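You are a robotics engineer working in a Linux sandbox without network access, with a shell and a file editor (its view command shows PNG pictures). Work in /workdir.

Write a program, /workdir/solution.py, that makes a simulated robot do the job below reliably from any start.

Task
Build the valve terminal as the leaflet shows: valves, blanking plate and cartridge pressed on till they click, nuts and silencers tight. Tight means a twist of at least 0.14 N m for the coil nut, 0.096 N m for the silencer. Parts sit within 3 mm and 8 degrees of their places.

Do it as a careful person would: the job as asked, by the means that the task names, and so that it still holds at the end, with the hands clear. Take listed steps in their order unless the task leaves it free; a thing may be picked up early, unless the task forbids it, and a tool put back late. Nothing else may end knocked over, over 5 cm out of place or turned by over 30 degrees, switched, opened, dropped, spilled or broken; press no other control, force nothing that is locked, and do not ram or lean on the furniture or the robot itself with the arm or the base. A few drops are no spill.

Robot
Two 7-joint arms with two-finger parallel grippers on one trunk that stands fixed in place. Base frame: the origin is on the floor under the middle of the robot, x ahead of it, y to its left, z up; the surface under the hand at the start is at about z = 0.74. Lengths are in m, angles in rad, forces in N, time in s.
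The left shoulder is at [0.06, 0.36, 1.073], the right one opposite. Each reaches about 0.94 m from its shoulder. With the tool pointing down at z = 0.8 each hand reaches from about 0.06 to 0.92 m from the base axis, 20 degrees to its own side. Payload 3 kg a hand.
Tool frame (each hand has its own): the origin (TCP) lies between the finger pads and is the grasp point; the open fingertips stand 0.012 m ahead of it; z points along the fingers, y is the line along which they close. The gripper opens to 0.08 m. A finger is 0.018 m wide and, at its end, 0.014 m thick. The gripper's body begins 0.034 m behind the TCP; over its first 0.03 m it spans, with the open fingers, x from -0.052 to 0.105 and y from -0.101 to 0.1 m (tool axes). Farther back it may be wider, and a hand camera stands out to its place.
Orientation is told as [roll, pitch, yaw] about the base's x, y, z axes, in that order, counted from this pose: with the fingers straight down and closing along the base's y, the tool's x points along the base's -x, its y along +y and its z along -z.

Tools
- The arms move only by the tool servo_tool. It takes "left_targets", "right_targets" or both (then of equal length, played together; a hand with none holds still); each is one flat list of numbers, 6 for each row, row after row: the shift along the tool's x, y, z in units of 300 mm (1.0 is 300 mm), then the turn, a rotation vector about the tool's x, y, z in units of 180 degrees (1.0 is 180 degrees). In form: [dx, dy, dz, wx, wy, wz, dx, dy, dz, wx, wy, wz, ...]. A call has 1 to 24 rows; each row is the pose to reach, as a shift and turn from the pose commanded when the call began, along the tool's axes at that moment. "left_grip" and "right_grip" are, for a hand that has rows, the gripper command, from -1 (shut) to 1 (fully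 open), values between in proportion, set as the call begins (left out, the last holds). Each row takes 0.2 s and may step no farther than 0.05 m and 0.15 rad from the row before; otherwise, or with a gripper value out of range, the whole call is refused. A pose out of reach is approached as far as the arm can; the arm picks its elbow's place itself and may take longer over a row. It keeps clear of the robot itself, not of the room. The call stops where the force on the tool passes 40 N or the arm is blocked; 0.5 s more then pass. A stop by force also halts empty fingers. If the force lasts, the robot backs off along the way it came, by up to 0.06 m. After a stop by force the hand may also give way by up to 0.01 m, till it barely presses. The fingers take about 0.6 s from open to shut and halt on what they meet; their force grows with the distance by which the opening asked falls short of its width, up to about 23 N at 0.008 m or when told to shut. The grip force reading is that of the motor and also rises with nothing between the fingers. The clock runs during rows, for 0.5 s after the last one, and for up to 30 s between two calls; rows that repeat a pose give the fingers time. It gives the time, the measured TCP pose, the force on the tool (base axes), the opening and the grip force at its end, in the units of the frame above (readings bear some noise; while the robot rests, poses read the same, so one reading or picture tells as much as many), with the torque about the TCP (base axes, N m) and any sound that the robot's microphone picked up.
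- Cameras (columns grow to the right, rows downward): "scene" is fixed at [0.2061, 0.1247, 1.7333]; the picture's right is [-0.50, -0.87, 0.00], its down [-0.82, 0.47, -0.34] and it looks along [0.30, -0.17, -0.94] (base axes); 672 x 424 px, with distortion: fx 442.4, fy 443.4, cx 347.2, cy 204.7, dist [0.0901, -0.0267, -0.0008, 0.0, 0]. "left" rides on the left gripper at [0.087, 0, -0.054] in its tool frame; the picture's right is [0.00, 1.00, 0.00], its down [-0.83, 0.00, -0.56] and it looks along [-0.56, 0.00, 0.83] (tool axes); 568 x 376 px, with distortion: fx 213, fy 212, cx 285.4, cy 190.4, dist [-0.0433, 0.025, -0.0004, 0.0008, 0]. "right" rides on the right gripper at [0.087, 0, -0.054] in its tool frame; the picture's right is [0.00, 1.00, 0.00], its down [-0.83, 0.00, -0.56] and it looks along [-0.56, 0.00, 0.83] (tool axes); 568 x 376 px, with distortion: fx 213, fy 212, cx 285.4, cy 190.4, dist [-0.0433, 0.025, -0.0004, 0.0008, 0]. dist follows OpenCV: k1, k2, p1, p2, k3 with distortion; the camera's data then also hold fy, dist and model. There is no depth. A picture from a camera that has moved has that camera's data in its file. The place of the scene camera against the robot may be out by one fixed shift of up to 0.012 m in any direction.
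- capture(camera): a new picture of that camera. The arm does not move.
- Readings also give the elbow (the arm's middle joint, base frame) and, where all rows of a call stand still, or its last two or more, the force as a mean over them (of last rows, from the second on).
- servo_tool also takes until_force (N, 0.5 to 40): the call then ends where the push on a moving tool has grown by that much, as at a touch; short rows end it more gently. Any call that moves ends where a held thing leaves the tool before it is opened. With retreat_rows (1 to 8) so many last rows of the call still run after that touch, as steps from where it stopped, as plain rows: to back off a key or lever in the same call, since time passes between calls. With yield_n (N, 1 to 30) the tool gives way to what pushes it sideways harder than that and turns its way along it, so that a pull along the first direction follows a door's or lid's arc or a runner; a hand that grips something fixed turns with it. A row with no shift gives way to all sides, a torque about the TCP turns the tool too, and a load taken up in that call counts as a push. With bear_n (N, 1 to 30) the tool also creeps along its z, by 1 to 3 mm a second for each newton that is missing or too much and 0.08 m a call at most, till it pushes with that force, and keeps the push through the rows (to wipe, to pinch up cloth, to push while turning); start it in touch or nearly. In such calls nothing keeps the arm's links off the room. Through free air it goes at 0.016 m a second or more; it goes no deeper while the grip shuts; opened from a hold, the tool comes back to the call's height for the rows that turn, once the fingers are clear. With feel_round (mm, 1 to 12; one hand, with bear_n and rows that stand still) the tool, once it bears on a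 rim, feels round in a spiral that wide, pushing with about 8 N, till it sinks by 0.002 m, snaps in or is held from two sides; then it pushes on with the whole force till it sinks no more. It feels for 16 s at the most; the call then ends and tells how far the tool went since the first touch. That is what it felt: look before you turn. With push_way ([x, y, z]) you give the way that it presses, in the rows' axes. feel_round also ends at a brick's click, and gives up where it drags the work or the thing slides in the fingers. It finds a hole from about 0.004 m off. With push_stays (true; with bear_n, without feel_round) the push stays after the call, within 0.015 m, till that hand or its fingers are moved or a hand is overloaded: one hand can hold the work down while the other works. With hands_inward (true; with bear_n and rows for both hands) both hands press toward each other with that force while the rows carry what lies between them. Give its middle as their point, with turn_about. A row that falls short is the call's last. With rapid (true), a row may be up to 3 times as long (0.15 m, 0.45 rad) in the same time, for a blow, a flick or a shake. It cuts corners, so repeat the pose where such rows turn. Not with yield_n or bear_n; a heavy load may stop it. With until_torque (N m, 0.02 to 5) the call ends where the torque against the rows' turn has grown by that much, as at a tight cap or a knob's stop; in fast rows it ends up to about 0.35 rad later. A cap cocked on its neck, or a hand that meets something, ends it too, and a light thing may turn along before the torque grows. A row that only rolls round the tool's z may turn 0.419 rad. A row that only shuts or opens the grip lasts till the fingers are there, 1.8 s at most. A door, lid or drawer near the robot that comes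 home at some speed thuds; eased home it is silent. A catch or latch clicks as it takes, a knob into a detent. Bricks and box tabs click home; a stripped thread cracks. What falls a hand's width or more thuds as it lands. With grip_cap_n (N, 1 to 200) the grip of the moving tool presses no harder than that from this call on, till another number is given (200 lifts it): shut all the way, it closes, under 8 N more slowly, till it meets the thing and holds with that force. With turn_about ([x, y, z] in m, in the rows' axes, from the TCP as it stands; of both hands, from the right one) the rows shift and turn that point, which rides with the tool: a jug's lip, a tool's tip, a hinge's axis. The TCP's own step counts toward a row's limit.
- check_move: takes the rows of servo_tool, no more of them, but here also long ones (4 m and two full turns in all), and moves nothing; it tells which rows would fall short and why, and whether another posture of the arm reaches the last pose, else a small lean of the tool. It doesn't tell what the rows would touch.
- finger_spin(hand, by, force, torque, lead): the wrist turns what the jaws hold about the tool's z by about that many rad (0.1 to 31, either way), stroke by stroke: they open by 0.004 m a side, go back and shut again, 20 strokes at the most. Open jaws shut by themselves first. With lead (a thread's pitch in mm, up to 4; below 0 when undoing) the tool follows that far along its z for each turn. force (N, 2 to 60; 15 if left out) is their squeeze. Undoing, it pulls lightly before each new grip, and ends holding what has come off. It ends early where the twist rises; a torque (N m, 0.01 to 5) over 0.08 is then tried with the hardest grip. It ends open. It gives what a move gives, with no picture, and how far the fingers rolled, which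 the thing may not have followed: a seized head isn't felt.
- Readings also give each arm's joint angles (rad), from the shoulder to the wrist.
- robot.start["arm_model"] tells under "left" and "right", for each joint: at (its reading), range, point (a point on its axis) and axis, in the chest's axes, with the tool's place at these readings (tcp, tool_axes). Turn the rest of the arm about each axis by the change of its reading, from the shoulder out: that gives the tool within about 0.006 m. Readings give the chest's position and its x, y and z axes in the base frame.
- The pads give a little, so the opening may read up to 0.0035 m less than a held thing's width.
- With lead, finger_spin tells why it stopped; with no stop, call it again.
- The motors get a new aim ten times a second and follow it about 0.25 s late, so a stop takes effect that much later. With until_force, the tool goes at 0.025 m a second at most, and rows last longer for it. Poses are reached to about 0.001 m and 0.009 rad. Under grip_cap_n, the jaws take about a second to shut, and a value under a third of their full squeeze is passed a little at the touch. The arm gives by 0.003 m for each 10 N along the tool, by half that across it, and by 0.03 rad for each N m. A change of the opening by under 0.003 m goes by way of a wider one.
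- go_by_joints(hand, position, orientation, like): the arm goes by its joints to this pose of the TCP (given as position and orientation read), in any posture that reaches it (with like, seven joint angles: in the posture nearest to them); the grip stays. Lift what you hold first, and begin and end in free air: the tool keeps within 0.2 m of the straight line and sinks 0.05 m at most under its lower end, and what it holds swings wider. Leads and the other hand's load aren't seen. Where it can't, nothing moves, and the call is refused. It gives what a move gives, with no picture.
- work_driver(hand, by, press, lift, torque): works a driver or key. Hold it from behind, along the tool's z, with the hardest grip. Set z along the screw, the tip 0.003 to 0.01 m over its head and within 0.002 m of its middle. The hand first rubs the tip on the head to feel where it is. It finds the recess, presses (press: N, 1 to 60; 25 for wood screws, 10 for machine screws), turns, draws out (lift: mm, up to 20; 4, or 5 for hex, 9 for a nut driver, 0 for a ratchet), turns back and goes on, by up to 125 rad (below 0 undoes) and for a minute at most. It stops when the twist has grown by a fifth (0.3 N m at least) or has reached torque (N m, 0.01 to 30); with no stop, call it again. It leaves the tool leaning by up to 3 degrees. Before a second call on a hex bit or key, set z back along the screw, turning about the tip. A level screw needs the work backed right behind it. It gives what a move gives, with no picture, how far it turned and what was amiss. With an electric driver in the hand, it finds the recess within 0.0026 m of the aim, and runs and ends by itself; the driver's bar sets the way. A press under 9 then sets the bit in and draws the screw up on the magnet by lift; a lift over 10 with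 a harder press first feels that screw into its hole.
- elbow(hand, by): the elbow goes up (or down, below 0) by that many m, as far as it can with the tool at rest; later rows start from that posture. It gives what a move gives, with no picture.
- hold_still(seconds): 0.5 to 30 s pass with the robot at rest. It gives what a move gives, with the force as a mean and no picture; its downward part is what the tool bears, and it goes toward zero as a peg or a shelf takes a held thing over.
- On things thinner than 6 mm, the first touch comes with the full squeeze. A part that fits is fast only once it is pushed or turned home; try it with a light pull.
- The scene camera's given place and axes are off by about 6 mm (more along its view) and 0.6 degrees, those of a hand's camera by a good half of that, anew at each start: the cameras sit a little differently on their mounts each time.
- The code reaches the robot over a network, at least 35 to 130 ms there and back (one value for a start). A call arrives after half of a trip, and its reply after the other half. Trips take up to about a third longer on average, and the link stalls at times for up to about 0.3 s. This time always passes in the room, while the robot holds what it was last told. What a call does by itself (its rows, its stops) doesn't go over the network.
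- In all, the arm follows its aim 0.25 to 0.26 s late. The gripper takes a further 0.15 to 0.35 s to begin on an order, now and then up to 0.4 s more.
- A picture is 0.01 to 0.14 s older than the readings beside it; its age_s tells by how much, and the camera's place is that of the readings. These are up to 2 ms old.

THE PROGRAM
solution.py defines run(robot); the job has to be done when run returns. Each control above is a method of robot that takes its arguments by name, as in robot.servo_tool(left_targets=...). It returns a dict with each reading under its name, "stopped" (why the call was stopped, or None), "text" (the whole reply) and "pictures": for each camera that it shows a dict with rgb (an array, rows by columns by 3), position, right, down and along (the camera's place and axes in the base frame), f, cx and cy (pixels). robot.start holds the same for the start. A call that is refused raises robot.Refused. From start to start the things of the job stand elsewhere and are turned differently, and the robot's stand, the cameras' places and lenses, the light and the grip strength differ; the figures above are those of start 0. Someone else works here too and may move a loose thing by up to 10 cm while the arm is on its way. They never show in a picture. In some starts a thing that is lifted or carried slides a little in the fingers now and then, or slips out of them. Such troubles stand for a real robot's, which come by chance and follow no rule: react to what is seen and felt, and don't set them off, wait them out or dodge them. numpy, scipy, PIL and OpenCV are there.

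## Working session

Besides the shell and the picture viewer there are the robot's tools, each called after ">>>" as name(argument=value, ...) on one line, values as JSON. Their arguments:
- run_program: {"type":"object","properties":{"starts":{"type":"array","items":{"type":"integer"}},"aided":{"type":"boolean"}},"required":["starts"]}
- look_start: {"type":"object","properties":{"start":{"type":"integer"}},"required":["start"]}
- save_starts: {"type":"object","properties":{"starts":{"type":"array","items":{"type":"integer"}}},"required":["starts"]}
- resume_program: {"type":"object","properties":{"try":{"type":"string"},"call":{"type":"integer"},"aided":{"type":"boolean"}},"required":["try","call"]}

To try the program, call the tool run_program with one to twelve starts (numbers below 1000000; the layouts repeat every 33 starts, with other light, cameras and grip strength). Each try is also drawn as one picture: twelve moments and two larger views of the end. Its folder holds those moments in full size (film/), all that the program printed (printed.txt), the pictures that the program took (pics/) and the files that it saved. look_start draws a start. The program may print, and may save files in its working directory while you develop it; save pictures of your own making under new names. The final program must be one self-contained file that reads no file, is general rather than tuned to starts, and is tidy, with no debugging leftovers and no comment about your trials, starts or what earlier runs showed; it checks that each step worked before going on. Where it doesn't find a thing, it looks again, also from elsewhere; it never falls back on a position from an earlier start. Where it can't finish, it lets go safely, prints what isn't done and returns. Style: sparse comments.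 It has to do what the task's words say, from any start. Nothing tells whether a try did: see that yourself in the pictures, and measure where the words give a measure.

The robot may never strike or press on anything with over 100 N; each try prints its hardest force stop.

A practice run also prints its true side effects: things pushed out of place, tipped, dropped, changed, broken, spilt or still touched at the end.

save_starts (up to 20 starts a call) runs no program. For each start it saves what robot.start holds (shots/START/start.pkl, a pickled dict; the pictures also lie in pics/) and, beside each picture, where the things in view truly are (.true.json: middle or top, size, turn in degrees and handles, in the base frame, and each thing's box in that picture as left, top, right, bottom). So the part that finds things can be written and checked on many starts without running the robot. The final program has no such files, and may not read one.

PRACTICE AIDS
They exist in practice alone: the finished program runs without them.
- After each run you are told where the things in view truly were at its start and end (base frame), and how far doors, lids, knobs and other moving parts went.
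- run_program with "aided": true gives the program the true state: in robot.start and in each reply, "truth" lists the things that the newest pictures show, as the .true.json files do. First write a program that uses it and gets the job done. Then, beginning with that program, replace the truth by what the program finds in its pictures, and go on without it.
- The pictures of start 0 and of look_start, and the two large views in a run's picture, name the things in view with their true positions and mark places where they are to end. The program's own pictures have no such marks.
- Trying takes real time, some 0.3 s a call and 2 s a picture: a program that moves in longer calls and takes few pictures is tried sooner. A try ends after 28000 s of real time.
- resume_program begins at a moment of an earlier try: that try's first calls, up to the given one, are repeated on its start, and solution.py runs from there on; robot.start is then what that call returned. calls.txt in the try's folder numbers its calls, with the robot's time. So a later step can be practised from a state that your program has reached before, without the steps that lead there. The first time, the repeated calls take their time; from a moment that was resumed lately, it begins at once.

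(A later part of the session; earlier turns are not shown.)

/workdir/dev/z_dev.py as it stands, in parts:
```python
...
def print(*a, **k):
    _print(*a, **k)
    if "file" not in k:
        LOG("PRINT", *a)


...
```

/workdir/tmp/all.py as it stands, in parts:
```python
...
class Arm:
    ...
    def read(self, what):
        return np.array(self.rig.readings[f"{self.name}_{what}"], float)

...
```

```bash
cd /workdir; cat runs/014_start27/log.txt | cut -c1-190 | head -330
```

```text
  22   31.6 plan red valve None 0 right 0.52 [-221.44   97.13    3.8 ] 0.00 0.00 [22. 75. 38.]
  29   73.1 load red valve 0.50 [-0.35  0.19 -0.01 -0.34 -0.93  2.67]
  31   76.3 hover [0. 0. 0.] [ 0.16 -0.03 10.35]
  32   77.7 heard: snap
  32   77.7 touch [-0.34  0.96  0.32] [ 0.3  3.5 -1.8]
  33   79.0 plan yellow valve None 0 right 0.54 [-107.98   84.08   11.8 ] 0.00 0.00 [22. 25. 38.]
  41   90.5 load yellow valve 0.48 [-0.45  0.21 -0.   -0.12 -1.66 14.12]
  43   93.7 hover [0. 0. 0.] [ 0.21  0.04 10.29]
  44   95.0 touch [-0.15  0.1   5.2 ] [-0.6  2.   1.9]
  49  100.1 hover [1.2 0.  0. ] [ 1.66 -0.3   9.6 ]
  50  101.2 touch [ 1.87 -0.78  6.62] [-0.8 -0.2 -0.9]
  52  103.3 hover [0.6  1.04 0.  ] [ 0.66  1.15 10.09]
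  53  104.5 touch [0.47 0.56 5.49] [ 0.7  0.6 -1. ]
  58  109.6 hover [-0.6   1.04  0.  ] [-0.96  0.94  9.88]
  59  110.9 heard: snap
  59  110.9 touch [-0.22  0.52  0.38] [ 2.01 -1.8  -3.29]
  60  112.1 plan green valve None 0 left 1.13 [-153.03  269.98   11.8 ] 0.00 0.00 [ 22. -25.  38.]
  69  133.1 load green valve 0.45 [-0.76  0.41 -0.02 -0.77 -4.26 -5.61]
  70  135.2 hover [0. 0. 0.] [0.03 0.01 9.16]
  71  136.5 heard: snap
  71  136.5 touch [ 0.63 -0.56  0.85] [ 5.8  -6.51 -3.78]
  72  138.4 plan blanking plate None 0 right 2.92 [-177.89  161.96    7.8 ] 0.00 7.50 [ 22. -75.  38.]
  80  157.4 PRINT Retrying: the fingers missed the blanking plate.
 108  206.9 plan blanking plate None 0 right 2.70 [-140.42  201.57    7.8 ] 0.00 7.50 [ 22. -75.  38.]
 116  229.3 load blanking plate 0.24 [-0.32  0.08 -0.   -0.07 -1.3   0.03]
 121  235.2 hover [0. 0. 0.] [ 0.19 -0.69  9.4 ]
 122  236.5 heard: snap
 122  236.5 touch [0.2 0.3 0.3] [-1.6  1.2 -1.3]
 123  237.7 plan coil None 0 right 0.94 [-145.98 -113.78   15.8 ] 0.00 0.00 [28. 75. 62.]
 132  252.7 load coil 0.53 [-0.34 -0.32 -0.    0.28 -0.51 -2.16]
 137  258.0 hover [0. 0. 0.] [ 0.62  0.17 43.54]
 138  260.9 touch [0.07 0.23 0.74] [ 0.6  0.2 -0.6]
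 139  262.1 plan coil None 0 right 2.01 [ -33.13 -233.04   15.8 ] 0.00 7.50 [28. 25. 62.]
 147  278.0 load coil 0.37 [ 0.25  0.46  0.   -0.09  0.34  2.14]
 150  281.4 hover [0. 0. 0.] [ 0.    0.02 43.24]
 151  284.3 touch [0.58 0.58 0.64] [ 0.6 -0.2  0.4]
 152  285.8 plan coil None 0 right 2.22 [  74.75 -219.78   15.8 ] 0.00 7.50 [ 28. -25.  62.]
 160  300.4 load coil 0.30 [ 0.02 -0.12 -0.   -0.   -0.79 -0.34]
 165  305.5 hover [0. 0. 0.] [-0.33 -0.05 43.94]
 166  308.5 touch [-0.19  0.02 -0.24] [ 0.8 -1.5 -0.3]
 167  309.7 plan coil nut None 0 right -0.07 [-177.96 -163.93    6.  ] 0.00 0.00 [28. 75. 94.]
 175  325.7 load coil nut 0.33 [-0.23 -0.06 -0.   -0.   -0.38 -0.02]
 177  328.0 hover [0. 0. 0.] [0.26 0.1  4.33]
 178  329.1 touch [-0.28 -0.26 -0.37] [-0.1 -0.5 -0.3]
 179  333.6 stroke 4.90 False [ 27.58  74.69 114.65] 21.10 [-0.  -0.3  0.8] [ 0.02  0.04 -0.03] ['snap', 'snap']
 187  348.2 stroke 5.01 False [ 27.99  75.09 108.15] 20.70 [-0.3 -0.2 -0.7] [-0.01 -0.17 -0.02] ['snap', 'snap']
 191  359.1 heard: pop
 191  359.1 stroke 5.01 False [ 28.39  74.99 107.35] 20.70 [0.2 0.2 0.2] [ 0.01 -0.01 -0.01] ['snap', 'pop']
 195  369.5 stroke 5.01 False [ 28.39  74.69 108.45] 21.10 [-0.2  0.7  0.2] [-0.03  0.02  0.  ] ['snap', 'pop']
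 202  383.2 stroke 5.01 False [ 27.39  74.39 108.15] 20.60 [ 0.3 -0.2  0.1] [-0.04 -0.05  0.03] ['snap', 'pop']
 209  397.2 stroke 5.00 False [ 27.79  74.39 107.65] 20.70 [ 0.1 -0.2 -0.4] [-0.02 -0.02  0.01] ['snap', 'pop']
 214  408.9 heard: snap
 214  408.9 stroke 5.01 False [ 27.69  74.99 108.35] 21.00 [-0.2 -0.1  0.3] [ 0.   -0.03 -0.04] ['pop', 'snap']
 218  418.1 stroke 2.82 True [ 27.69  74.79 108.15] 20.50 [-1.8  1.5 -0. ] [-0.01 -0.05  0.04] ['pop', 'snap']
 229  432.3 tighten 0.20 0.11 [-2.84  0.46 -0.02] 20.90 ['pop', 'snap']
 231  434.7 tighten 0.40 0.09 [-0.42 -0.28  0.17] 20.90 ['pop', 'snap']
 233  437.1 tighten 0.60 0.14 [ 0.56 -0.46  0.  ] 20.60 ['pop', 'snap']
 235  439.6 tighten 0.80 0.09 [ 0.26 -0.06  0.49] 21.00 ['pop', 'snap']
 237  442.0 tighten 1.00 0.23 [-0.83 -2.86  0.42] 21.00 ['pop', 'snap']
 239  444.5 tighten 1.20 0.10 [ 1.4  -2.07 -0.17] 21.10 ['pop', 'snap']
 241  446.9 tighten 1.40 0.20 [0.12 2.88 0.22] 20.80 ['pop', 'snap']
 243  449.4 tighten 1.60 0.11 [ 2.79 -0.77  0.29] 20.40 ['pop', 'snap']
 245  451.8 tighten 1.80 0.19 [-0.07  1.03  0.09] 21.00 ['pop', 'snap']
 247  454.3 tighten 2.00 0.07 [-0.45  0.14 -0.12] 21.00 ['pop', 'snap']
 249  456.7 tighten 2.20 0.22 [-0.15 -0.25  0.06] 20.90 ['pop', 'snap']
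 251  459.1 tighten 2.40 0.15 [-3.24 -0.96  0.78] 20.70 ['pop', 'snap']
 251  459.1 screwed 6.01 0.23
 256  465.1 press [-1.28 -0.71  3.89] [ 0.1 -0.  -0.1] []
 257  466.2 press [-0.74 -1.39  8.96] [ 0.2 -0.  -0.1] []
 258  467.4 press [ 0.82  0.49 11.79] [ 0.2 -0.  -0.1] []
 259  468.6 press [-0.91 -0.69 15.32] [-0.1 -0.1 -0.1] []
 260  469.6 prod 1.25 ['snap', 'pop', 'snap']
 260  469.6 plan coil nut None 0 right -0.02 [-99.09   2.06   6.  ] 0.00 0.00 [28. 25. 94.]
 268  485.4 load coil nut 0.26 [-0.3   0.06 -0.   -0.   -0.03  0.03]
 273  490.5 hover [0. 0. 0.] [0.36 0.08 3.82]
 274  491.6 heard: pop
 274  491.6 touch [ 0.07  0.28 -0.38] [0.1 0.2 0.2]
 275  496.1 stroke 4.91 False [ 28.08  24.19 115.51] 20.50 [-0.1 -0.2 -0.9] [-0.01 -0.01 -0.02] ['snap', 'pop']
 279  506.5 stroke 5.01 False [ 27.9   24.88 108.4 ] 20.90 [-1.  -0.9 -0.3] [ 0.01 -0.01 -0.02] ['snap', 'pop']
 286  520.4 stroke 5.00 False [ 28.9   24.38 109.81] 21.00 [0.6 0.3 0.8] [-0.08  0.02  0.02] ['snap', 'pop']
 289  530.2 stroke 5.00 False [ 27.9   24.38 108.51] 20.90 [ 0.5 -0.1  0.7] [-0.04  0.02  0.02] ['snap', 'pop']
 296  544.2 stroke 5.01 False [ 28.4   24.98 108.31] 20.60 [-0.1 -0.4  0.3] [-0.03  0.05  0.  ] ['snap', 'pop']
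 303  557.8 stroke 5.00 False [ 29.    24.88 108.71] 21.20 [-0.6 -0.3 -0.6] [ 0.   -0.01 -0.01] ['snap', 'pop']
 309  571.1 stroke 5.00 True [ 28.3   24.58 108.01] 21.00 [ 0.3 -0.6  0.2] [-0.03 -0.02  0.03] ['snap', 'pop']
 320  586.1 tighten 0.20 0.03 [-2.03  0.05  0.07] 20.60 ['snap', 'pop']
 322  588.6 tighten 0.40 -0.01 [-0.01  0.52  0.26] 20.60 ['snap', 'pop']
 324  591.0 tighten 0.60 0.02 [-0.23 -0.36  0.01] 20.60 ['snap', 'pop']
 326  593.5 tighten 0.80 0.02 [-0.07  0.13  0.33] 20.60 ['snap', 'pop']
 326  593.5 screwed 5.56 0.03
 333  603.2 stroke 2.20 True [ 28.3   24.88 108.51] 20.10 [-0.5 -0.6  0.2] [-0.08 -0.04  0.01] ['snap', 'pop']
 344  616.4 tighten 0.20 0.12 [0.21 0.   0.11] 20.80 ['snap', 'pop']
 346  618.9 tighten 0.40 0.27 [ 0.61 -2.22  0.26] 20.60 ['snap', 'pop']
 346  618.9 screwed 5.91 0.27
 351  625.1 press [-0.19 -0.27  5.88] [ 0.9  0.3 -0.1] []
 352  626.3 press [-0.31 -0.06  8.02] [ 0.6 -0.1 -0.2] []
 353  627.5 heard: snap
 353  627.5 press [-0.92  0.2  10.62] [ 0.2 -0.  -1.4] ['snap']
 354  628.4 prod 2.10 ['snap', 'pop', 'snap']
 354  628.4 plan coil nut None 0 right 0.47 [-220.6   216.17   -2.  ] 0.00 0.00 [ 28. -25.  94.]
 362  645.5 load coil nut 0.36 [-0.12 -0.07 -0.    0.01  0.27 -0.01]
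 366  649.7 hover [0. 0. 0.] [0.07 0.03 3.76]
 367  650.8 touch [ 0.17 -0.17  0.56] [-0.8 -0.9 -0.4]
 368  655.4 stroke 4.91 False [ 28.06 -25.35 115.99] 20.70 [-0.4 -2.7 -0.1] [ 0.02 -0.05  0.01] ['pop', 'snap']
 376  669.9 heard: pop
 376  669.9 stroke 5.01 False [ 27.97 -25.66 107.69] 21.10 [ 1.3 -0.2  0.1] [0.   0.   0.02] ['snap', 'pop']
 383  683.9 stroke 5.00 False [ 28.27 -25.45 109.09] 20.90 [-1.1  0.3 -0.7] [-0.01  0.03 -0.02] ['snap', 'pop']
 388  694.5 stroke 3.79 True [ 27.97 -25.45 108.39] 21.00 [0.1 0.1 0.5] [ 0.04 -0.01 -0.03] ['snap', 'pop']
 395  707.9 stroke 5.00 False [ 28.27 -25.45 108.29] 20.60 [ 0.4 -1.3  0.9] [-0.08  0.01  0.02] ['snap', 'pop']
 402  721.5 stroke 5.01 False [ 28.07 -24.75 108.68] 21.10 [-0.5 -1.3  0.1] [-0.05  0.    0.03] ['snap', 'pop']
 409  733.1 stroke 1.42 True [ 28.27 -24.95 108.39] 21.10 [-1.2  0.7 -0.4] [0.04 0.   0.03] ['snap', 'pop']
 416  742.3 tighten 0.20 -0.02 [0.15 0.23 0.07] 20.90 ['snap', 'pop']
 418  744.7 tighten 0.40 -0.02 [0.19 1.12 0.12] 20.90 ['snap', 'pop']
 420  747.2 tighten 0.60 0.00 [-0.53 -0.31  2.77] 20.90 ['snap', 'pop']
 422  749.6 tighten 0.80 -0.01 [ 0.44 -1.41  0.23] 20.90 ['snap', 'pop']
 422  749.6 screwed 4.80 0.00
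 429  759.6 stroke 2.15 True [ 27.97 -25.05 108.28] 21.20 [-0.1 -0.7 -0.9] [-0.02  0.01  0.02] ['snap', 'pop']
 440  773.6 tighten 0.20 -0.00 [ 0.15 -0.47  0.32] 20.70 ['snap', 'pop']
 442  776.0 tighten 0.40 -0.00 [-0.04 -2.09  0.05] 20.70 ['snap', 'pop']
 444  778.4 tighten 0.60 0.03 [-0.11 -1.2   2.75] 20.70 ['snap', 'pop']
 446  780.9 tighten 0.80 0.02 [-0.22 -0.63 -0.19] 20.70 ['snap', 'pop']
 446  780.9 screwed 5.14 0.03
 453  792.0 stroke 4.08 True [ 28.17 -25.45 108.49] 21.00 [ 1.  -0.  -0.1] [ 0.06  0.01 -0.01] ['snap', 'pop']
 464  806.3 tighten 0.20 0.09 [-0.31  0.02 -0.14] 20.90 ['snap', 'pop']
 466  808.7 tighten 0.40 0.18 [0.21 0.08 0.15] 20.80 ['snap', 'pop']
 468  811.1 tighten 0.60 0.20 [-0.07 -2.73  0.15] 20.30 ['snap', 'pop']
 470  813.6 tighten 0.80 0.19 [-0.53 -1.43  0.  ] 20.80 ['snap', 'pop']
 472  816.0 tighten 1.00 0.25 [ 0.19 -0.52  0.08] 21.00 ['snap', 'pop']
 472  816.0 screwed 5.79 0.25
 476  821.3 heard: snap
 477  822.4 press [0.06 0.35 2.97] [ 0.3 -1.  -0.8] []
 478  823.6 press [ 1.06 -0.23  6.47] [ 0.2 -1.  -0.8] []
 479  824.8 press [-0.31 -0.89 10.24] [ 0.2 -0.9 -0.8] []
 480  826.0 press [-1.48  0.23 14.45] [ 0.3 -0.9 -0.8] []
 481  827.1 press [-0.43 -0.11 17.82] [ 0.2 -0.9 -0.8] []
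 482  828.1 prod 1.78 ['snap', 'pop', 'snap']
 482  828.1 plan cartridge None 0 right 0.82 [-197.87  -45.96   28.9 ] 0.00 7.50 [-33.   0.  31.]
 491  841.9 load cartridge 0.37 [-0.04  0.04 -0.    0.03  0.13 -0.05]
 496  848.5 hover [0. 0. 0.] [ 0.36 -0.07  9.81]
 497  849.8 heard: snap
 497  849.8 touch [0.78 0.43 0.21] [ 0.8  0.4 -2.6]
 498  851.2 plan silencer None 0 right 0.75 [-95.01 -77.12  14.3 ] 0.00 0.00 [-33.  62.  31.]
 506  862.6 load silencer 0.47 [-0.16 -0.07 -0.    0.1  -0.44 -0.01]
 509  867.2 hover [0. 0. 0.] [-0.11 -0.17  6.91]
 510  868.5 touch [-0.19 -0.28 -0.09] [ 1.2  0.7 -1.2]
 511  870.0 stroke 0.61 False [-33.59  62.23  70.16] 14.00 [ 0.9  3.1 -1.2] [-0.02  0.02  0.01] ['snap', 'snap']
 517  879.0 stroke 0.80 False [-32.79  61.63  67.66] 14.40 [-0.2  1.1  0.3] [-0.01  0.02 -0.04] ['snap', 'snap']
 524  887.9 stroke 0.80 False [-32.49  61.53  67.16] 15.20 [ 0.   0.7 -0.1] [ 0.01  0.   -0.05] ['snap', 'snap']
 528  893.6 stroke 0.81 False [-32.68  61.52  66.26] 17.20 [ 0.2 -2.9  0.6] [0.01 0.   0.03] ['snap', 'snap']
 532  899.3 stroke 0.80 False [-32.69  61.63  67.66] 14.80 [ 0.5 -0.2  0.1] [ 0.01 -0.04  0.03] ['snap', 'snap']
 536  905.1 stroke 0.81 False [-32.99  61.43  67.46] 14.80 [-0.2  0.5 -0.6] [-0.02  0.   -0.01] ['snap', 'snap']
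 543  913.8 stroke 0.81 False [-32.89  61.62  66.86] 15.00 [-0.1 -0.1 -0.6] [ 0.02  0.01 -0.05] ['snap', 'snap']
 550  922.4 stroke 0.81 False [-33.69  62.33  67.26] 15.00 [0.5 0.6 0.1] [-0.02  0.03  0.01] ['snap', 'snap']
 557  931.4 stroke 0.80 False [-33.09  62.03  67.46] 14.80 [0.3 0.  0.5] [-0.04  0.01  0.05] ['snap', 'snap']
 562  938.1 stroke 0.81 False [-33.09  62.13  67.06] 14.80 [0.5 0.7 0.1] [-0.06  0.02 -0.02] ['snap', 'snap']
 569  946.9 stroke 0.81 False [-33.29  62.22  66.56] 14.50 [1.3 0.5 0.1] [ 0.02 -0.01  0.01] ['snap', 'snap']
 572  951.5 stroke 0.81 False [-32.88  62.02  66.36] 14.30 [ 0.2 -0.1  0.2] [ 0.03  0.02 -0.02] ['snap', 'snap']
 576  957.2 stroke 0.80 False [-33.19  62.02  66.66] 14.70 [-1.   0.2  0.6] [-0.01 -0.01 -0.01] ['snap', 'snap']
 581  963.9 stroke 0.81 False [-33.09  62.03  67.36] 14.30 [-0.1 -0.1  0.7] [ 0.01 -0.01 -0.04] ['snap', 'snap']
 584  968.6 stroke 0.82 False [-33.19  61.82  66.56] 14.60 [0.59 0.   2.8 ] [-0.03  0.01 -0.01] ['snap', 'snap']
 591  977.1 stroke 0.80 False [-32.08  61.32  66.16] 14.70 [-0.1 -3.2  0.1] [-0.02 -0.01 -0.01] ['snap', 'snap']
 596  984.0 stroke 0.81 False [-32.99  61.72  66.56] 14.50 [-0.7 -0.  -0.2] [-0.01  0.01 -0.03] ['snap', 'snap']
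 603  992.9 stroke 0.81 False [-32.39  61.53  67.26] 14.40 [-0.   0.6  0.2] [ 0.03 -0.02 -0.05] ['snap', 'snap']
 610 1001.8 stroke 0.82 False [-33.49  62.13  67.36] 14.50 [ 0.7  2.8 -0. ] [0.   0.02 0.02] ['snap', 'snap']
 613 1006.8 stroke 0.81 False [-33.19  62.12  66.56] 14.80 [-0.1 -0.  -0.4] [-0.02  0.02 -0.02] ['snap', 'snap']
 618 1013.5 stroke 0.81 False [-33.09  62.02  66.66] 15.00 [0.7 0.5 0.6] [-0.05  0.   -0.04] ['snap', 'snap']
 621 1018.3 stroke 0.81 False [-33.19  62.02  66.56] 14.60 [-0.6 -0.1  0.5] [-0.03  0.   -0.03] ['snap', 'snap']
 628 1027.0 stroke 0.81 False [-32.39  61.32  66.56] 14.30 [-0.9  0.7 -0.2] [ 0.02 -0.02  0.  ] ['snap', 'snap']
 631 1031.9 stroke 0.26 True [-32.69  61.82  66.86] 14.40 [ 0.2 -0.2  0.1] [-0.01 -0.04  0.11] ['snap', 'snap']
 644 1050.3 tighten 0.20 0.09 [-0.54 -0.49 -0.08] 17.50 ['snap', 'snap']
 646 1052.8 tighten 0.40 0.21 [-3.31  0.86  0.83] 17.00 ['snap', 'snap']
 646 1052.8 screwed 2.97 0.21
 647 1053.9 plan silencer None 0 right 0.66 [-29.03 225.11  14.3 ] 0.00 0.00 [-33. -62.  31.]
 656 1068.1 load silencer 0.31 [ 0.17 -0.13  0.    0.12  0.11 -0.01]
 661 1074.5 hover [0. 0. 0.] [-0.06  0.64  6.08]
 662 1076.0 touch [ 0.19  0.11 -0.12] [-0.2  0.2 -0.2]
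 670 1087.2 stroke 1.60 False [-32.41 -62.18  67.61] 14.60 [ 0.4  0.1 -0.6] [-0.03 -0.04  0.  ] ['snap', 'snap']
 677 1095.3 STOP stopped in row 1 (right hand): the force on the tool passed its limit at 40 N (the readings are from after the stop); the commanded pose is now the measured one
 677 1095.3 stroke -0.00 True [-32.81 -61.78  67.81] 14.60 [ 0.   0.2 -0.8] [ 0.   -0.1  -0.01] ['snap', 'snap']
 684 1103.7 stroke 1.61 False [-32.71 -62.38  67.21] 14.70 [0.6 0.  0.1] [-0.01 -0.03 -0.02] ['snap', 'snap']
 687 1109.9 stroke 1.61 False [-32.61 -62.38  66.81] 14.60 [0.3 0.  0.3] [-0.02 -0.03 -0.02] ['snap', 'snap']
 690 1115.9 stroke 1.60 False [-32.61 -62.28  66.91] 14.90 [0.6 0.  0.8] [0.01 0.   0.  ] ['snap', 'snap']
 697 1125.5 stroke 1.60 False [-32.81 -61.98  67.01] 15.10 [-0.3  0.7 -0.7] [0.02 0.   0.01] ['snap', 'snap']
 704 1135.4 stroke 1.60 False [-33.31 -62.28  67.21] 15.20 [ 0.5 -0.4 -0.3] [ 0.01 -0.02 -0.03] ['snap', 'snap']
 708 1142.1 stroke 1.61 False [-32.81 -62.28  66.31] 15.00 [-0.2  0.6 -0.3] [ 0.    0.03 -0.04] ['snap', 'snap']
 712 1149.1 stroke 1.60 False [-33.41 -62.18  66.31] 15.20 [ 0.   0.2 -0.4] [0.02 0.05 0.05] ['snap', 'snap']
 719 1158.8 stroke 1.61 False [-32.91 -62.28  66.41] 14.70 [-0.9  0.2 -0.6] [ 0.    0.04 -0.02] ['snap', 'snap']
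 722 1164.4 stroke 1.61 False [-32.81 -62.38  67.51] 14.10 [-0.6 -0.7  0.4] [ 0.01 -0.01  0.  ] ['snap', 'snap']
 729 1174.0 stroke 1.61 False [-33.41 -62.38  66.31] 14.20 [0.2 1.3 0.5] [ 0.03  0.01 -0.03] ['snap', 'snap']
 736 1183.3 stroke 1.00 True [-33.11 -61.88  67.11] 14.10 [1.2 0.8 0.3] [ 0.03  0.02 -0.02] ['snap', 'snap']
 749 1198.6 tighten 0.20 0.19 [3.36 0.84 0.15] 17.20 ['snap', 'snap']
 749 1198.6 screwed 3.00 0.19
 752 1205.0 PRINT The valve terminal is built.
 752 1205.0 PRINT sim 1205 s, cpu 100 s, 752 calls
```

```bash
cd /workdir; cat runs/014_start25/log.txt | cut -c1-170 | head -330
```

```text
  22   33.7 plan silencer 0.80 0 left 2.35 [ 91.77 103.97  14.3 ] 0.00 0.00 [-145.  100.    0.]
  29   76.5 plan red valve None 0 left 0.81 [-68.06 157.01  11.8 ] 0.00 0.00 [22. 75. 38.]
  36  105.8 load red valve 0.52 [ 0.23  0.04 -0.01  0.22  2.21 13.93]
  41  112.0 hover [0. 0. 0.] [-0.2  -1.1   9.95]
  42  113.4 touch [ 0.21 -0.91  1.35] [ 0.1 -0.6  0.6]
  43  114.6 press [-0.5   0.24  3.82] [ 0.1 -0.  -0.2] []
  44  115.8 press [-0.49  2.06  7.61] [ 0.1 -0.1 -0.3] []
  45  117.0 heard: snap
  45  117.0 press [-0.29  1.45  9.48] [-0.5  0.4 -1.1] ['snap']
  47  119.1 plan yellow valve None 0 left 0.73 [-190.84  201.91   11.8 ] 0.00 0.00 [22. 25. 38.]
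  55  132.1 load yellow valve 0.43 [-0.67 -0.11 -0.02  0.18 -4.13 17.6 ]
  58  136.3 hover [0. 0. 0.] [-0.13  0.1   9.37]
  59  137.6 touch [-0.22 -0.11  1.17] [ 0.3 -0.6  0.5]
  60  138.8 press [-0.42  0.42  4.2 ] [ 0.2 -0.  -0.1] []
  61  140.0 press [ 0.24 -0.88  6.63] [ 0.   0.2 -0.3] []
  62  141.2 heard: snap
  62  141.2 press [ 2.36 -0.85  8.01] [ 0.5 -0.  -1.3] ['snap']
  64  143.6 plan green valve None 0 left 0.94 [-128.04   26.12   11.8 ] 0.00 0.00 [ 22. -25.  38.]
  72  155.5 load green valve 0.44 [-0.37 -0.02 -0.01 -0.03 -2.22  7.32]
  77  161.6 hover [0. 0. 0.] [ 0.01 -1.21  9.06]
  78  162.8 touch [ 0.21 -0.41  4.66] [-0.5 -0.8 -0.7]
  79  164.0 hover [1.2 0.  0. ] [ 1.1  -0.04 10.19]
  80  165.2 touch [ 1.   -0.13  5.3 ] [-1.2  0.6 -0.8]
  81  166.4 hover [0.6  1.04 0.  ] [0.8  0.86 8.59]
  82  167.6 touch [ 0.79 -0.02  4.9 ] [-1.7 -1.7  0.3]
  84  169.7 hover [-0.6   1.04  0.  ] [-0.65  0.86  9.35]
  85  171.1 heard: snap
  85  171.1 touch [-0.01 -0.45 -0.15] [ 5.09 -4.31 -1.2 ]
  86  173.0 plan blanking plate None 0 right 3.57 [-122.98  173.04    7.8 ] 0.00 7.50 [ 22. -75.  38.]
  96  195.7 load blanking plate 0.54 [-0.46 -0.02 -0.    0.04 -0.26 -0.25]
  99  199.7 hover [0. 0. 0.] [0.13 0.15 9.75]
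 100  200.9 touch [0.43 0.05 5.35] [-0.4  0.1 -0.5]
 104  205.1 hover [1.2 0.  0. ] [ 1.19  0.18 10.25]
 105  206.2 touch [ 1.29 -0.03  6.65] [-1.1 -0.9  0.1]
 107  208.4 hover [0.6  1.04 0.  ] [0.51 1.15 9.55]
 108  209.5 touch [0.41 0.55 5.55] [-0.2 -1.   0. ]
 113  214.9 hover [-0.6   1.04  0.  ] [0.57 0.86 8.75]
 114  216.0 touch [0.68 0.76 5.45] [ 0.3 -0.3  0.3]
 119  221.5 hover [-1.2  0.   0. ] [-1.04 -0.14  8.94]
 120  222.8 heard: snap
 120  222.8 touch [-0.31  0.29  0.65] [ 0.3 -2.7 -0.7]
 121  224.7 plan coil None 0 right 1.38 [ -96.15 -175.34   15.8 ] 0.00 0.00 [28. 75. 62.]
 129  238.9 load coil 0.39 [-0.02 -0.01 -0.    0.02 -1.43 -0.12]
 134  244.0 hover [0. 0. 0.] [-0.32  0.02 43.94]
 135  247.0 touch [-0.59 -0.34  0.24] [-1.5 -0.3  1.6]
 136  248.5 plan coil None 0 right 1.92 [-126.84 -115.08   15.8 ] 0.00 0.00 [28. 25. 62.]
 144  261.9 load coil 0.29 [-0.2  -0.12 -0.    0.12 -0.46 -0.58]
 147  265.1 hover [0. 0. 0.] [ 0.22 -0.07 43.52]
 148  267.8 touch [ 0.24 -0.51  5.33] [0.3 0.3 0.8]
 149  269.0 hover [1.2 0.  0. ] [ 0.96  0.17 43.39]
 150  270.4 touch [ 0.61  0.17 34.71] [-1.3 -0.2 -1. ]
 155  275.5 hover [0.6  1.04 0.  ] [ 0.36  1.4  43.49]
 156  276.9 touch [-0.04  0.95 35.09] [ 0.3  0.3 -0.2]
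 158  279.1 hover [-0.6   1.04  0.  ] [-0.54  1.07 42.69]
 159  280.4 touch [-0.14  0.87 34.89] [-0.2 -0.1 -0.9]
 164  285.6 hover [-1.2  0.   0. ] [-1.57  0.66 42.83]
 165  288.4 touch [-0.65  0.36  5.13] [-0.  -0.1  0.3]
 169  292.6 hover [-0.6  -1.04  0.  ] [-0.6  -1.14 43.1 ]
 170  295.0 touch [-0.53 -0.5  12.39] [ 0.6  1.8 -0.7]
 172  297.1 hover [ 0.6  -1.04  0.  ] [ 0.6  -0.74 42.54]
 173  298.5 touch [-0.02 -0.54 34.44] [-1.3  0.2 -1.5]
 178  303.6 hover [2.3 0.  0. ] [ 1.51  0.75 44.31]
 179  304.7 touch [ 1.83  0.28 44.63] [-2.4  0.6  0.8]
 181  306.5 heard: pop
 184  309.4 hover [1.63 1.63 0.  ] [ 2.06  2.37 43.4 ]
 185  312.2 touch [0.78 1.36 6.4 ] [-0.4 -1.2  0.5]
 188  315.3 hover [0.  2.3 0. ] [-0.29  2.29 44.31]
 189  318.1 touch [0.13 2.14 6.71] [ 0.4 -1.4  0.2]
 193  322.2 hover [-1.63  1.63  0.  ] [-1.9   1.68 43.61]
 194  325.0 heard: snap
 194  325.0 touch [-0.68  0.45  5.31] [ 1.4 -2.6  0.6]
 197  328.2 heard: pop
 199  330.1 hover [-2.3  0.   0. ] [-2.32  0.35 43.64]
 200  332.6 touch [-1.1   0.35 12.14] [-0.3 -0.4 -1.6]
 205  337.8 hover [-1.63 -1.63  0.  ] [-1.95 -1.93 43.96]
 206  340.2 touch [-1.76 -0.98 12.97] [0.9 0.8 0.5]
 209  343.3 hover [-0.  -2.3  0. ] [-0.15 -2.53 43.56]
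 210  346.0 touch [ 0.43 -0.83  6.47] [-0.2  0.3 -1. ]
 215  351.1 hover [ 1.63 -1.63  0.  ] [ 1.4  -1.55 42.98]
 216  353.8 touch [ 0.77 -1.25  6.89] [-1.4  0.2  0.2]
 216  353.8 PRINT Retrying: the coil did not go on.
 219  357.6 load coil 0.22 [ 0.06 -0.1  -0.   -0.    0.34 -0.1 ]
 222  364.3 plan coil None 0 right 2.02 [-124.97   18.79   15.91] 0.00 0.00 [28. 25. 62.]
 230  376.7 load coil 0.22 [-0.28 -0.43 -0.    0.12 -0.53 -1.56]
 235  382.0 hover [0. 0. 0.] [-0.6   0.09 44.01]
 236  384.9 touch [-0.67 -1.12  1.01] [-0.1  0.  -0.2]
 237  386.1 plan coil None 0 left 3.03 [-146.06 -236.08   15.8 ] 0.00 0.00 [ 28. -25.  62.]
 247  408.9 load coil 0.33 [-0.   -0.08  0.   -0.22  0.37  1.92]
 249  411.1 hover [0. 0. 0.] [ 0.06  0.21 43.29]
 250  414.1 touch [ 0.09 -0.52  0.49] [-0.5 -0.4 -0.3]
 251  415.3 plan coil nut None 0 left 0.73 [  8.02 257.76   6.  ] 0.00 0.00 [28. 75. 94.]
 259  429.5 load coil nut 0.22 [-0.16 -0.1  -0.    0.02  0.05  0.03]
 263  433.8 hover [0. 0. 0.] [ 0.18 -0.19  4.74]
 264  434.9 heard: pop
 264  434.9 touch [ 0.38 -0.29 -0.56] [ 0.2 -1.3 -0.5]
 265  439.4 stroke 4.91 False [ 28.79  74.07 113.73] 20.80 [ 0.7 -0.5  0.8] [-0.04  0.06 -0.03] ['pop', 'pop']
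 269  450.0 stroke 5.01 False [ 28.39  74.37 107.83] 20.90 [-0.4 -0.1 -0.7] [-0.06  0.    0.  ] ['pop', 'pop']
 272  459.8 heard: snap
 272  459.8 stroke 5.01 False [ 27.69  74.87 107.53] 21.50 [ 0.2 -1.6 -0.3] [-0.07  0.04  0.02] ['pop', 'snap']
 279  473.0 stroke 4.32 True [ 27.79  74.27 107.13] 20.90 [-0.  -1.4  0.8] [-0.01  0.03  0.02] ['pop', 'snap']
 290  487.3 tighten 0.20 0.04 [-0.27 -0.27  0.01] 20.90 ['pop', 'snap']
 292  490.5 tighten 0.40 0.05 [-0.14 -0.16 -3.17] 20.90 ['pop', 'snap']
 294  493.0 tighten 0.60 0.03 [-3.1   2.35 -3.02] 20.90 ['pop', 'snap']
 296  495.5 tighten 0.80 0.01 [-2.33  2.25 -2.82] 20.90 ['pop', 'snap']
 298  498.0 tighten 1.00 0.02 [-3.11  2.61 -3.02] 20.90 ['pop', 'snap']
 300  500.4 tighten 1.20 0.01 [ 0.1  -0.01 -3.63] 20.90 ['pop', 'snap']
 302  502.9 tighten 1.40 0.01 [-0.52 -0.1  -3.7 ] 20.90 ['pop', 'snap']
 303  504.5 heard: pop
 304  505.5 tighten 1.60 0.04 [ 0.64  1.05 -0.94] 20.90 ['snap', 'pop']
 306  508.0 tighten 1.80 0.04 [-0.11 -0.02 -2.41] 20.90 ['snap', 'pop']
 308  510.5 tighten 2.00 0.03 [-0.1   0.15 -1.14] 20.90 ['snap', 'pop']
 310  513.0 tighten 2.20 0.01 [ 0.08  0.3  -1.97] 20.90 ['snap', 'pop']
 312  515.5 tighten 2.40 0.00 [ 0.07  0.02 -1.55] 20.90 ['snap', 'pop']
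 312  515.5 screwed 3.06 0.05
 315  522.2 stroke 1.33 True [ 28.29  75.07 108.63] 21.20 [ 0.9 -0.5  0. ] [ 0.02 -0.03 -0.01] ['snap', 'pop']
 324  533.1 tighten 0.20 0.03 [ 0.07 -0.1   3.26] 21.50 ['snap', 'pop']
 326  535.6 tighten 0.40 0.07 [-0.08 -0.07  0.08] 21.50 ['snap', 'pop']
 328  538.1 tighten 0.60 0.04 [0.52 0.22 0.19] 21.30 ['snap', 'pop']
 330  540.6 tighten 0.80 0.06 [0.12 0.23 0.3 ] 21.30 ['snap', 'pop']
 332  543.0 tighten 1.00 0.05 [ 1.07  0.71 -0.04] 21.30 ['snap', 'pop']
 334  545.5 tighten 1.20 0.10 [2.05 1.22 2.79] 21.30 ['snap', 'pop']
 336  548.0 tighten 1.40 0.14 [ 1.08 -0.27  2.84] 21.30 ['snap', 'pop']
 338  550.5 tighten 1.60 0.11 [ 2.49 -0.98  2.45] 21.30 ['snap', 'pop']
 340  552.9 tighten 1.80 0.05 [0.7  0.22 0.43] 21.30 ['snap', 'pop']
 342  555.4 tighten 2.00 0.10 [ 1.6  -1.86  0.01] 21.30 ['snap', 'pop']
 344  557.9 tighten 2.20 0.14 [ 0.08 -0.81  2.56] 21.30 ['snap', 'pop']
 346  560.4 tighten 2.40 0.15 [ 1.33 -1.98  2.35] 21.30 ['snap', 'pop']
 346  560.4 screwed 3.27 0.15
 350  565.5 heard: snap
 351  566.7 press [ 0.62 -1.57  2.19] [-0.4  0.2 -0.1] []
 352  567.9 press [ 0.47 -1.33  6.15] [-0.7  0.5  0.1] []
 353  569.1 press [ 0.38 -1.35  9.52] [-0.7  0.6  0.1] []
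 354  570.3 press [ 1.44 -0.47 12.72] [-0.8  0.6  0.1] []
 355  571.5 press [-1.9  -0.99 16.97] [-0.7  0.6  0.1] []
 356  572.5 prod 3.93 ['snap', 'pop', 'snap']
 356  572.5 plan coil nut None 0 right 0.75 [ -78.09 -232.99    6.  ] 0.00 0.00 [28. 25. 94.]
 364  592.8 load coil nut 0.53 [ 0.05  0.16  0.   -0.03 -0.33 -0.  ]
 368  596.9 hover [0. 0. 0.] [-0.01  0.07  3.73]
 369  598.0 touch [-0.01  0.16  1.23] [ 0.1 -0.7 -0.4]
 370  602.5 stroke 4.91 False [ 27.57  25.69 115.89] 21.10 [ 0.1 -0.3  0.3] [ 0.02 -0.04  0.  ] ['pop', 'snap']
 375  613.2 stroke 1.47 True [ 27.86  25.07 108.6 ] 21.40 [-1.2  0.2  0.3] [0.03 0.01 0.01] ['pop', 'snap']
 379  620.7 stroke 2.85 True [ 27.76  24.68 109.  ] 21.20 [0.7 1.2 1. ] [ 0.01  0.   -0.02] ['pop', 'snap']
 382  627.1 stroke 1.51 True [ 27.56  24.88 109.3 ] 21.20 [-0.4 -0.1  0.3] [-0.02  0.04  0.  ] ['pop', 'snap']
 385  633.3 stroke 2.56 True [ 27.66  25.18 108.8 ] 20.90 [0.1 1.1 0.2] [0.05 0.06 0.  ] ['pop', 'snap']
 392  645.0 stroke 3.20 True [ 27.36  24.88 108.7 ] 21.50 [-1.  -0.4  0.4] [ 0.01  0.04 -0.01] ['pop', 'snap']
 397  653.4 stroke 1.25 True [ 27.86  24.67 108.8 ] 21.40 [0.3 0.4 0.1] [-0.01  0.02  0.  ] ['pop', 'snap']
 401  660.2 stroke 1.97 True [ 27.86  24.87 108.8 ] 21.00 [-0.4  0.4  0.9] [ 0.   -0.01  0.  ] ['pop', 'snap']
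 412  673.3 tighten 0.20 0.01 [-1.07  1.05  3.34] 21.00 ['pop', 'snap']
 414  675.8 tighten 0.40 0.02 [-1.25  1.65  2.77] 21.00 ['pop', 'snap']
 416  678.3 tighten 0.60 0.01 [-0.05  0.46  0.09] 21.00 ['pop', 'snap']
 418  680.8 tighten 0.80 -0.01 [-1.2   2.02  2.34] 21.00 ['pop', 'snap']
 418  680.8 screwed 3.14 0.02
 422  689.3 stroke 5.01 False [ 27.36  24.88 108.4 ] 21.00 [ 0.1 -0.2  0.7] [ 0.01 -0.03 -0.03] ['pop', 'snap']
 424  694.1 heard: snap
 429  703.5 stroke 5.01 False [ 27.46  24.57 107.8 ] 20.90 [ 0.   0.5 -0.5] [-0.04  0.02  0.01] ['snap', 'snap']
 435  716.2 stroke 5.00 False [ 27.06  25.28 108.1 ] 20.90 [-1.   3.   0.1] [ 0.06  0.08 -0.04] ['snap', 'snap']
 439  725.5 stroke 2.71 True [ 27.06  24.48 109.  ] 21.00 [-0.7  0.5 -0.3] [0.02 0.01 0.  ] ['snap', 'snap']
 450  739.9 tighten 0.20 0.06 [-0.58  0.02 -0.23] 21.00 ['snap', 'snap']
 452  742.4 tighten 0.40 0.10 [ 0.17 -0.33 -0.04] 20.80 ['snap', 'snap']
 454  744.8 tighten 0.60 0.07 [ 0.07 -0.34  0.37] 20.90 ['snap', 'snap']
 456  747.3 tighten 0.80 0.12 [ 0.09  0.27 -0.02] 21.20 ['snap', 'snap']
 458  749.8 tighten 1.00 0.09 [ 0.09 -0.41 -0.06] 21.00 ['snap', 'snap']
 460  752.3 tighten 1.20 0.12 [-0.15 -0.18  0.27] 20.60 ['snap', 'snap']
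 462  754.8 tighten 1.40 0.08 [ 1.04 -2.51  0.1 ] 20.60 ['snap', 'snap']
 464  757.2 tighten 1.60 0.15 [-2.31 -3.74  0.43] 21.00 ['snap', 'snap']
 466  759.7 tighten 1.80 0.07 [-2.87 -3.76  1.02] 21.00 ['snap', 'snap']
 468  762.2 heard: pop
 468  762.2 tighten 2.00 0.12 [-2.41 -2.5   0.1 ] 20.80 ['snap', 'pop']
 470  764.6 tighten 2.20 0.07 [-1.13 -0.2  -0.06] 20.80 ['snap', 'pop']
 472  767.1 tighten 2.40 0.18 [-3.09 -0.75  0.27] 21.30 ['snap', 'pop']
 472  767.1 screwed 5.96 0.18
 477  773.0 press [-1.27 -0.51  3.22] [ 0.   0.2 -0. ] []
 478  774.2 press [-0.7  -0.45  7.61] [ 0.   0.1 -0. ] []
 479  775.4 heard: snap
 479  775.4 press [-2.52 -0.9  10.81] [-0.1  0.3  0.1] ['snap']
 480  776.4 prod 1.70 ['snap', 'pop', 'snap']
 480  776.4 plan coil nut None 0 left 3.12 [ 83.02 236.12   6.  ] 0.00 15.00 [ 28. -25.  94.]
 488  797.2 load coil nut 0.37 [ 0.43 -0.01  0.01 -0.03  0.9  -0.06]
 493  802.4 heard: pop
 493  802.4 hover [0. 0. 0.] [0.07 2.29 3.95]
 494  803.4 touch [-0.05  1.49  3.55] [ 0.6 -0.1  1. ]
 499  808.5 hover [1.2 0.  0. ] [ 1.35 -0.42  3.95]
 500  809.7 touch [ 1.96 -0.02  3.25] [ 0.4 -0.  -0.4]
 503  812.9 hover [0.6  1.04 0.  ] [0.46 0.88 3.94]
 504  814.0 touch [ 0.71 -0.33  3.44] [ 0.2 -0.3 -0.6]
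 509  819.1 hover [-0.6   1.04  0.  ] [-0.52  0.85  4.05]
 510  820.3 touch [-0.72  0.39  3.66] [ 0.8 -0.8  0.9]
 515  825.5 hover [-1.2  0.   0. ] [-1.1  -0.06  3.84]
 516  826.5 touch [-0.08 -0.47  3.34] [0.8 0.2 0.6]
 521  831.7 hover [-0.6  -1.04  0.  ] [-0.25 -0.9   4.04]
 522  832.7 touch [ 0.08 -1.07  3.54] [-0.6 -0.6 -0. ]
 525  836.0 hover [ 0.6  -1.04  0.  ] [ 0.46 -0.9   3.74]
 526  837.2 touch [ 1.02 -0.92  3.45] [-0.6 -0.1 -1.1]
 529  840.3 hover [2.3 0.  0. ] [2.04 0.15 3.25]
 530  841.4 touch [2.47 0.17 3.05] [-1.6 -1.   0.2]
 535  846.6 hover [1.63 1.63 0.  ] [1.74 0.83 4.14]
 536  847.6 touch [2.   1.1  3.15] [-0.8 -0.3  0.5]
 541  852.9 hover [0.  2.3 0. ] [-0.47  2.64  3.84]
 542  853.9 touch [-0.07  2.63  3.44] [-0.7 -1.   1.3]
 544  856.1 hover [-1.63  1.63  0.  ] [-1.37  1.49  3.66]
 545  857.2 touch [-1.47  1.39  3.66] [0.5 1.2 1.6]
 550  862.3 hover [-2.3  0.   0. ] [-2.55 -0.64  4.05]
 551  863.3 touch [-2.66 -1.11  3.75] [ 2.4 -0.5  0.1]
 554  866.5 hover [-1.63 -1.63  0.  ] [-1.5  -1.61  3.74]
 555  867.6 touch [-0.82 -2.01  3.75] [0.4 0.4 1.3]
 560  872.8 hover [-0.  -2.3  0. ] [ 0.17 -1.78  3.85]
 561  873.9 touch [ 0.54 -1.75  3.45] [-0.4 -0.3 -0.3]
 564  877.0 hover [ 1.63 -1.63  0.  ] [ 1.68 -1.5   3.15]
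 565  878.1 touch [ 1.99 -1.2   3.45] [-0.7 -0.9 -0.5]
 565  878.1 PRINT Retrying: the coil nut did not go on.
 568  885.2 load coil nut 0.38 [ 0.23 -0.05  0.    0.03 -0.01 -0.  ]
 570  888.5 PRINT Stopped: the coil nut came down on something.
 572  894.1 PRINT Not done: coil nut, cartridge, silencer, silencer.
 572  894.1 PRINT sim 894 s, cpu 75 s, 572 calls
```

```bash
cd /workdir; ls runs/014_start25 runs/014_start25/pics runs/014_start25/film | head -120; cat > dev/rep.py <<'E'
import pickle
def stream(run):
    f=open(f'/workdir/runs/{run}/replies.pkl','rb'); out=[]
    while True:
        try: out.append(pickle.load(f))
        except EOFError: return out
E
python3 - <<'E'
exec(open('/workdir/dev/rep.py').read())
s=stream('014_start25')
print(len(s)); print(s[144][0], s[144][1]); r=s[144][2]; print(r.keys()); 
for t in r['truth']: print(t)
print(s[148][2]['text'])
E
```

```text
runs/014_start25:
calls.txt
film
film.png
log.txt
pics
printed.txt
replies.pkl
solution.py

runs/014_start25/film:
00_0s.png
01_27s.png
02_112s.png
03_142s.png
04_179s.png
05_222s.png
06_308s.png
07_382s.png
08_474s.png
09_584s.png
10_800s.png
11_894s.png

runs/014_start25/pics:
000_left.json
000_left.png
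000_right.json
000_right.png
000_scene.json
000_scene.png
004_left.json
004_left.png
006_left.json
006_left.png
008_left.json
008_left.png
011_left.json
011_left.png
013_left.json
013_left.png
017_right.json
017_right.png
020_right.json
020_right.png
022_right.json
022_right.png
024_right.json
024_right.png
027_right.json
027_right.png
031_left.json
031_left.png
034_left.json
034_left.png
036_left.json
036_left.png
039_left.json
039_left.png
045_left.json
045_left.png
061_left.json
061_left.png
067_left.json
067_left.png
081_left.json
081_left.png
087_left.json
087_left.png
108_right.json
108_right.png
115_right.json
115_right.png
146_right.json
146_right.png
152_right.json
152_right.png
163_right.json
163_right.png
169_right.json
169_right.png
249_right.json
249_right.png
256_right.json
256_right.png
261_right.json
261_right.png
273_left.json
273_left.png
280_left.json
280_left.png
287_left.json
287_left.png
293_left.json
293_left.png
398_right.json
398_right.png
404_right.json
404_right.png
528_left.json
528_left.png
533_left.json
533_left.png
615_left.json
615_left.png
573
capture {'camera': 'right'}
dict_keys(['stopped', 'text', 'taken', 'truth', 'pictures'])
{'name': 'solenoid coil', 'centre': [0.726, 0.085, 0.826], 'size': [0.026, 0.046, 0.032], 'yaw': -90.0, 'tilt': 0, 'foot_top_z': [0.81, 0.842]}
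{'name': 'solenoid coil', 'centre': [0.552, -0.225, 0.764], 'size': [0.026, 0.046, 0.032], 'yaw': -82.0, 'tilt': 0, 'foot_top_z': [0.748, 0.78]}
{'name': 'solenoid coil', 'centre': [0.727, 0.036, 0.874], 'size': [0.026, 0.046, 0.032], 'yaw': -90.0, 'tilt': 1, 'foot_top_z': [0.857, 0.89]}
{'name': 'red valve', 'centre': [0.713, 0.085, 0.819], 'size': [0.026, 0.044, 0.065], 'yaw': -91.0, 'tilt': 0, 'foot_top_z': [0.786, 0.851]}
{'name': 'yellow valve', 'centre': [0.713, 0.035, 0.819], 'size': [0.026, 0.044, 0.065], 'yaw': -89.0, 'tilt': 0, 'foot_top_z': [0.786, 0.851]}
{'name': 'green valve', 'centre': [0.713, -0.015, 0.819], 'size': [0.026, 0.044, 0.065], 'yaw': -89.0, 'tilt': 0, 'foot_top_z': [0.786, 0.851]}
{'name': 'coil nut', 'centre': [0.774, 0.246, 0.754], 'size': [0.022, 0.022, 0.012], 'yaw': 21.0, 'tilt': 0, 'foot_top_z': [0.748, 0.76]}
{'name': 'coil nut', 'centre': [0.613, -0.223, 0.754], 'size': [0.022, 0.022, 0.012], 'yaw': 24.0, 'tilt': 0, 'foot_top_z': [0.748, 0.76]}
{'name': 'coil nut', 'centre': [0.699, 0.268, 0.754], 'size': [0.022, 0.022, 0.012], 'yaw': 138.0, 'tilt': 0, 'foot_top_z': [0.748, 0.76]}
{'name': 'blanking plate', 'centre': [0.713, -0.065, 0.795], 'size': [0.026, 0.044, 0.017], 'yaw': -90.0, 'tilt': 0, 'foot_top_z': [0.786, 0.803]}
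{'name': 'silencer', 'centre': [0.772, 0.084, 0.758], 'size': [0.019, 0.019, 0.037], 'yaw': 11.0, 'tilt': 101, 'foot_top_z': [0.743, 0.773]}
{'name': 'silencer', 'centre': [0.6, -0.029, 0.766], 'size': [0.019, 0.019, 0.037], 'yaw': 53.0, 'tilt': 0, 'foot_top_z': [0.748, 0.785]}
{'name': 'supply cartridge', 'centre': [0.52, -0.155, 0.763], 'size': [0.016, 0.016, 0.031], 'yaw': 115.0, 'tilt': 0, 'foot_top_z': [0.748, 0.779]}
{'name': 'valve manifold', 'centre': [0.691, 0.01, 0.77], 'size': [0.244, 0.116, 0.045], 'yaw': -90.0, 'tilt': 0, 'foot_top_z': [0.748, 0.793]}
{'name': 'valve kit board', 'centre': [0.656, 0.01, 0.748], 'size': [0.56, 0.33, 0.016], 'yaw': -90.0, 'tilt': 0, 'foot_top_z': [0.74, 0.756]}
{'name': 'valve kit leaflet', 'centre': [0.964, -0.012, 0.873], 'size': [0.42, 0.193, 0.265], 'yaw': -91.0, 'tilt': 0, 'foot_top_z': [0.74, 1.005]}
time_s: 267.8
left_position: [0.4684, 0.4916, 1.1497]
left_orientation: [-0.002, 0.005, 0.003]
left_wrist_force: [0.1, -0.2, -0.8]
left_ft_torque: [0.02, 0.02, 0.0]
left_width: 0.0176
left_finger_force: 0.0
left_joint angles: [-2.424, 0.651, 2.313, 2.262, -0.469, 1.384, 0.103]
left_elbow: [-0.0109, 0.5041, 1.3577]
right_position: [0.7266, 0.0339, 0.8389]
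right_orientation: [0.005, 0.005, 1.578]
right_wrist_force: [0.3, 0.3, 0.8]
right_ft_torque: [0.08, -0.01, 0.0]
right_width: 0.0457
right_finger_force: 28.1
right_joint angles: [0.195, 1.129, 0.604, 1.033, -0.602, 1.143, -0.815]
right_elbow: [0.3601, -0.2532, 1.1445]
right joints allow a turn about the tool's z of: [3.142, -2.967]
chest position: [-0.0001, 0.0001, 1.073]
chest axes: [[1.0, 0.0, 0.0], [0.0, 1.0, 0.0], [0.0, 0.0, 1.0]]
stopped in row 11 (right hand): the force on the tool changed by as much as was asked; the commanded pose now lies on the row's line, as far along as the tool got
```

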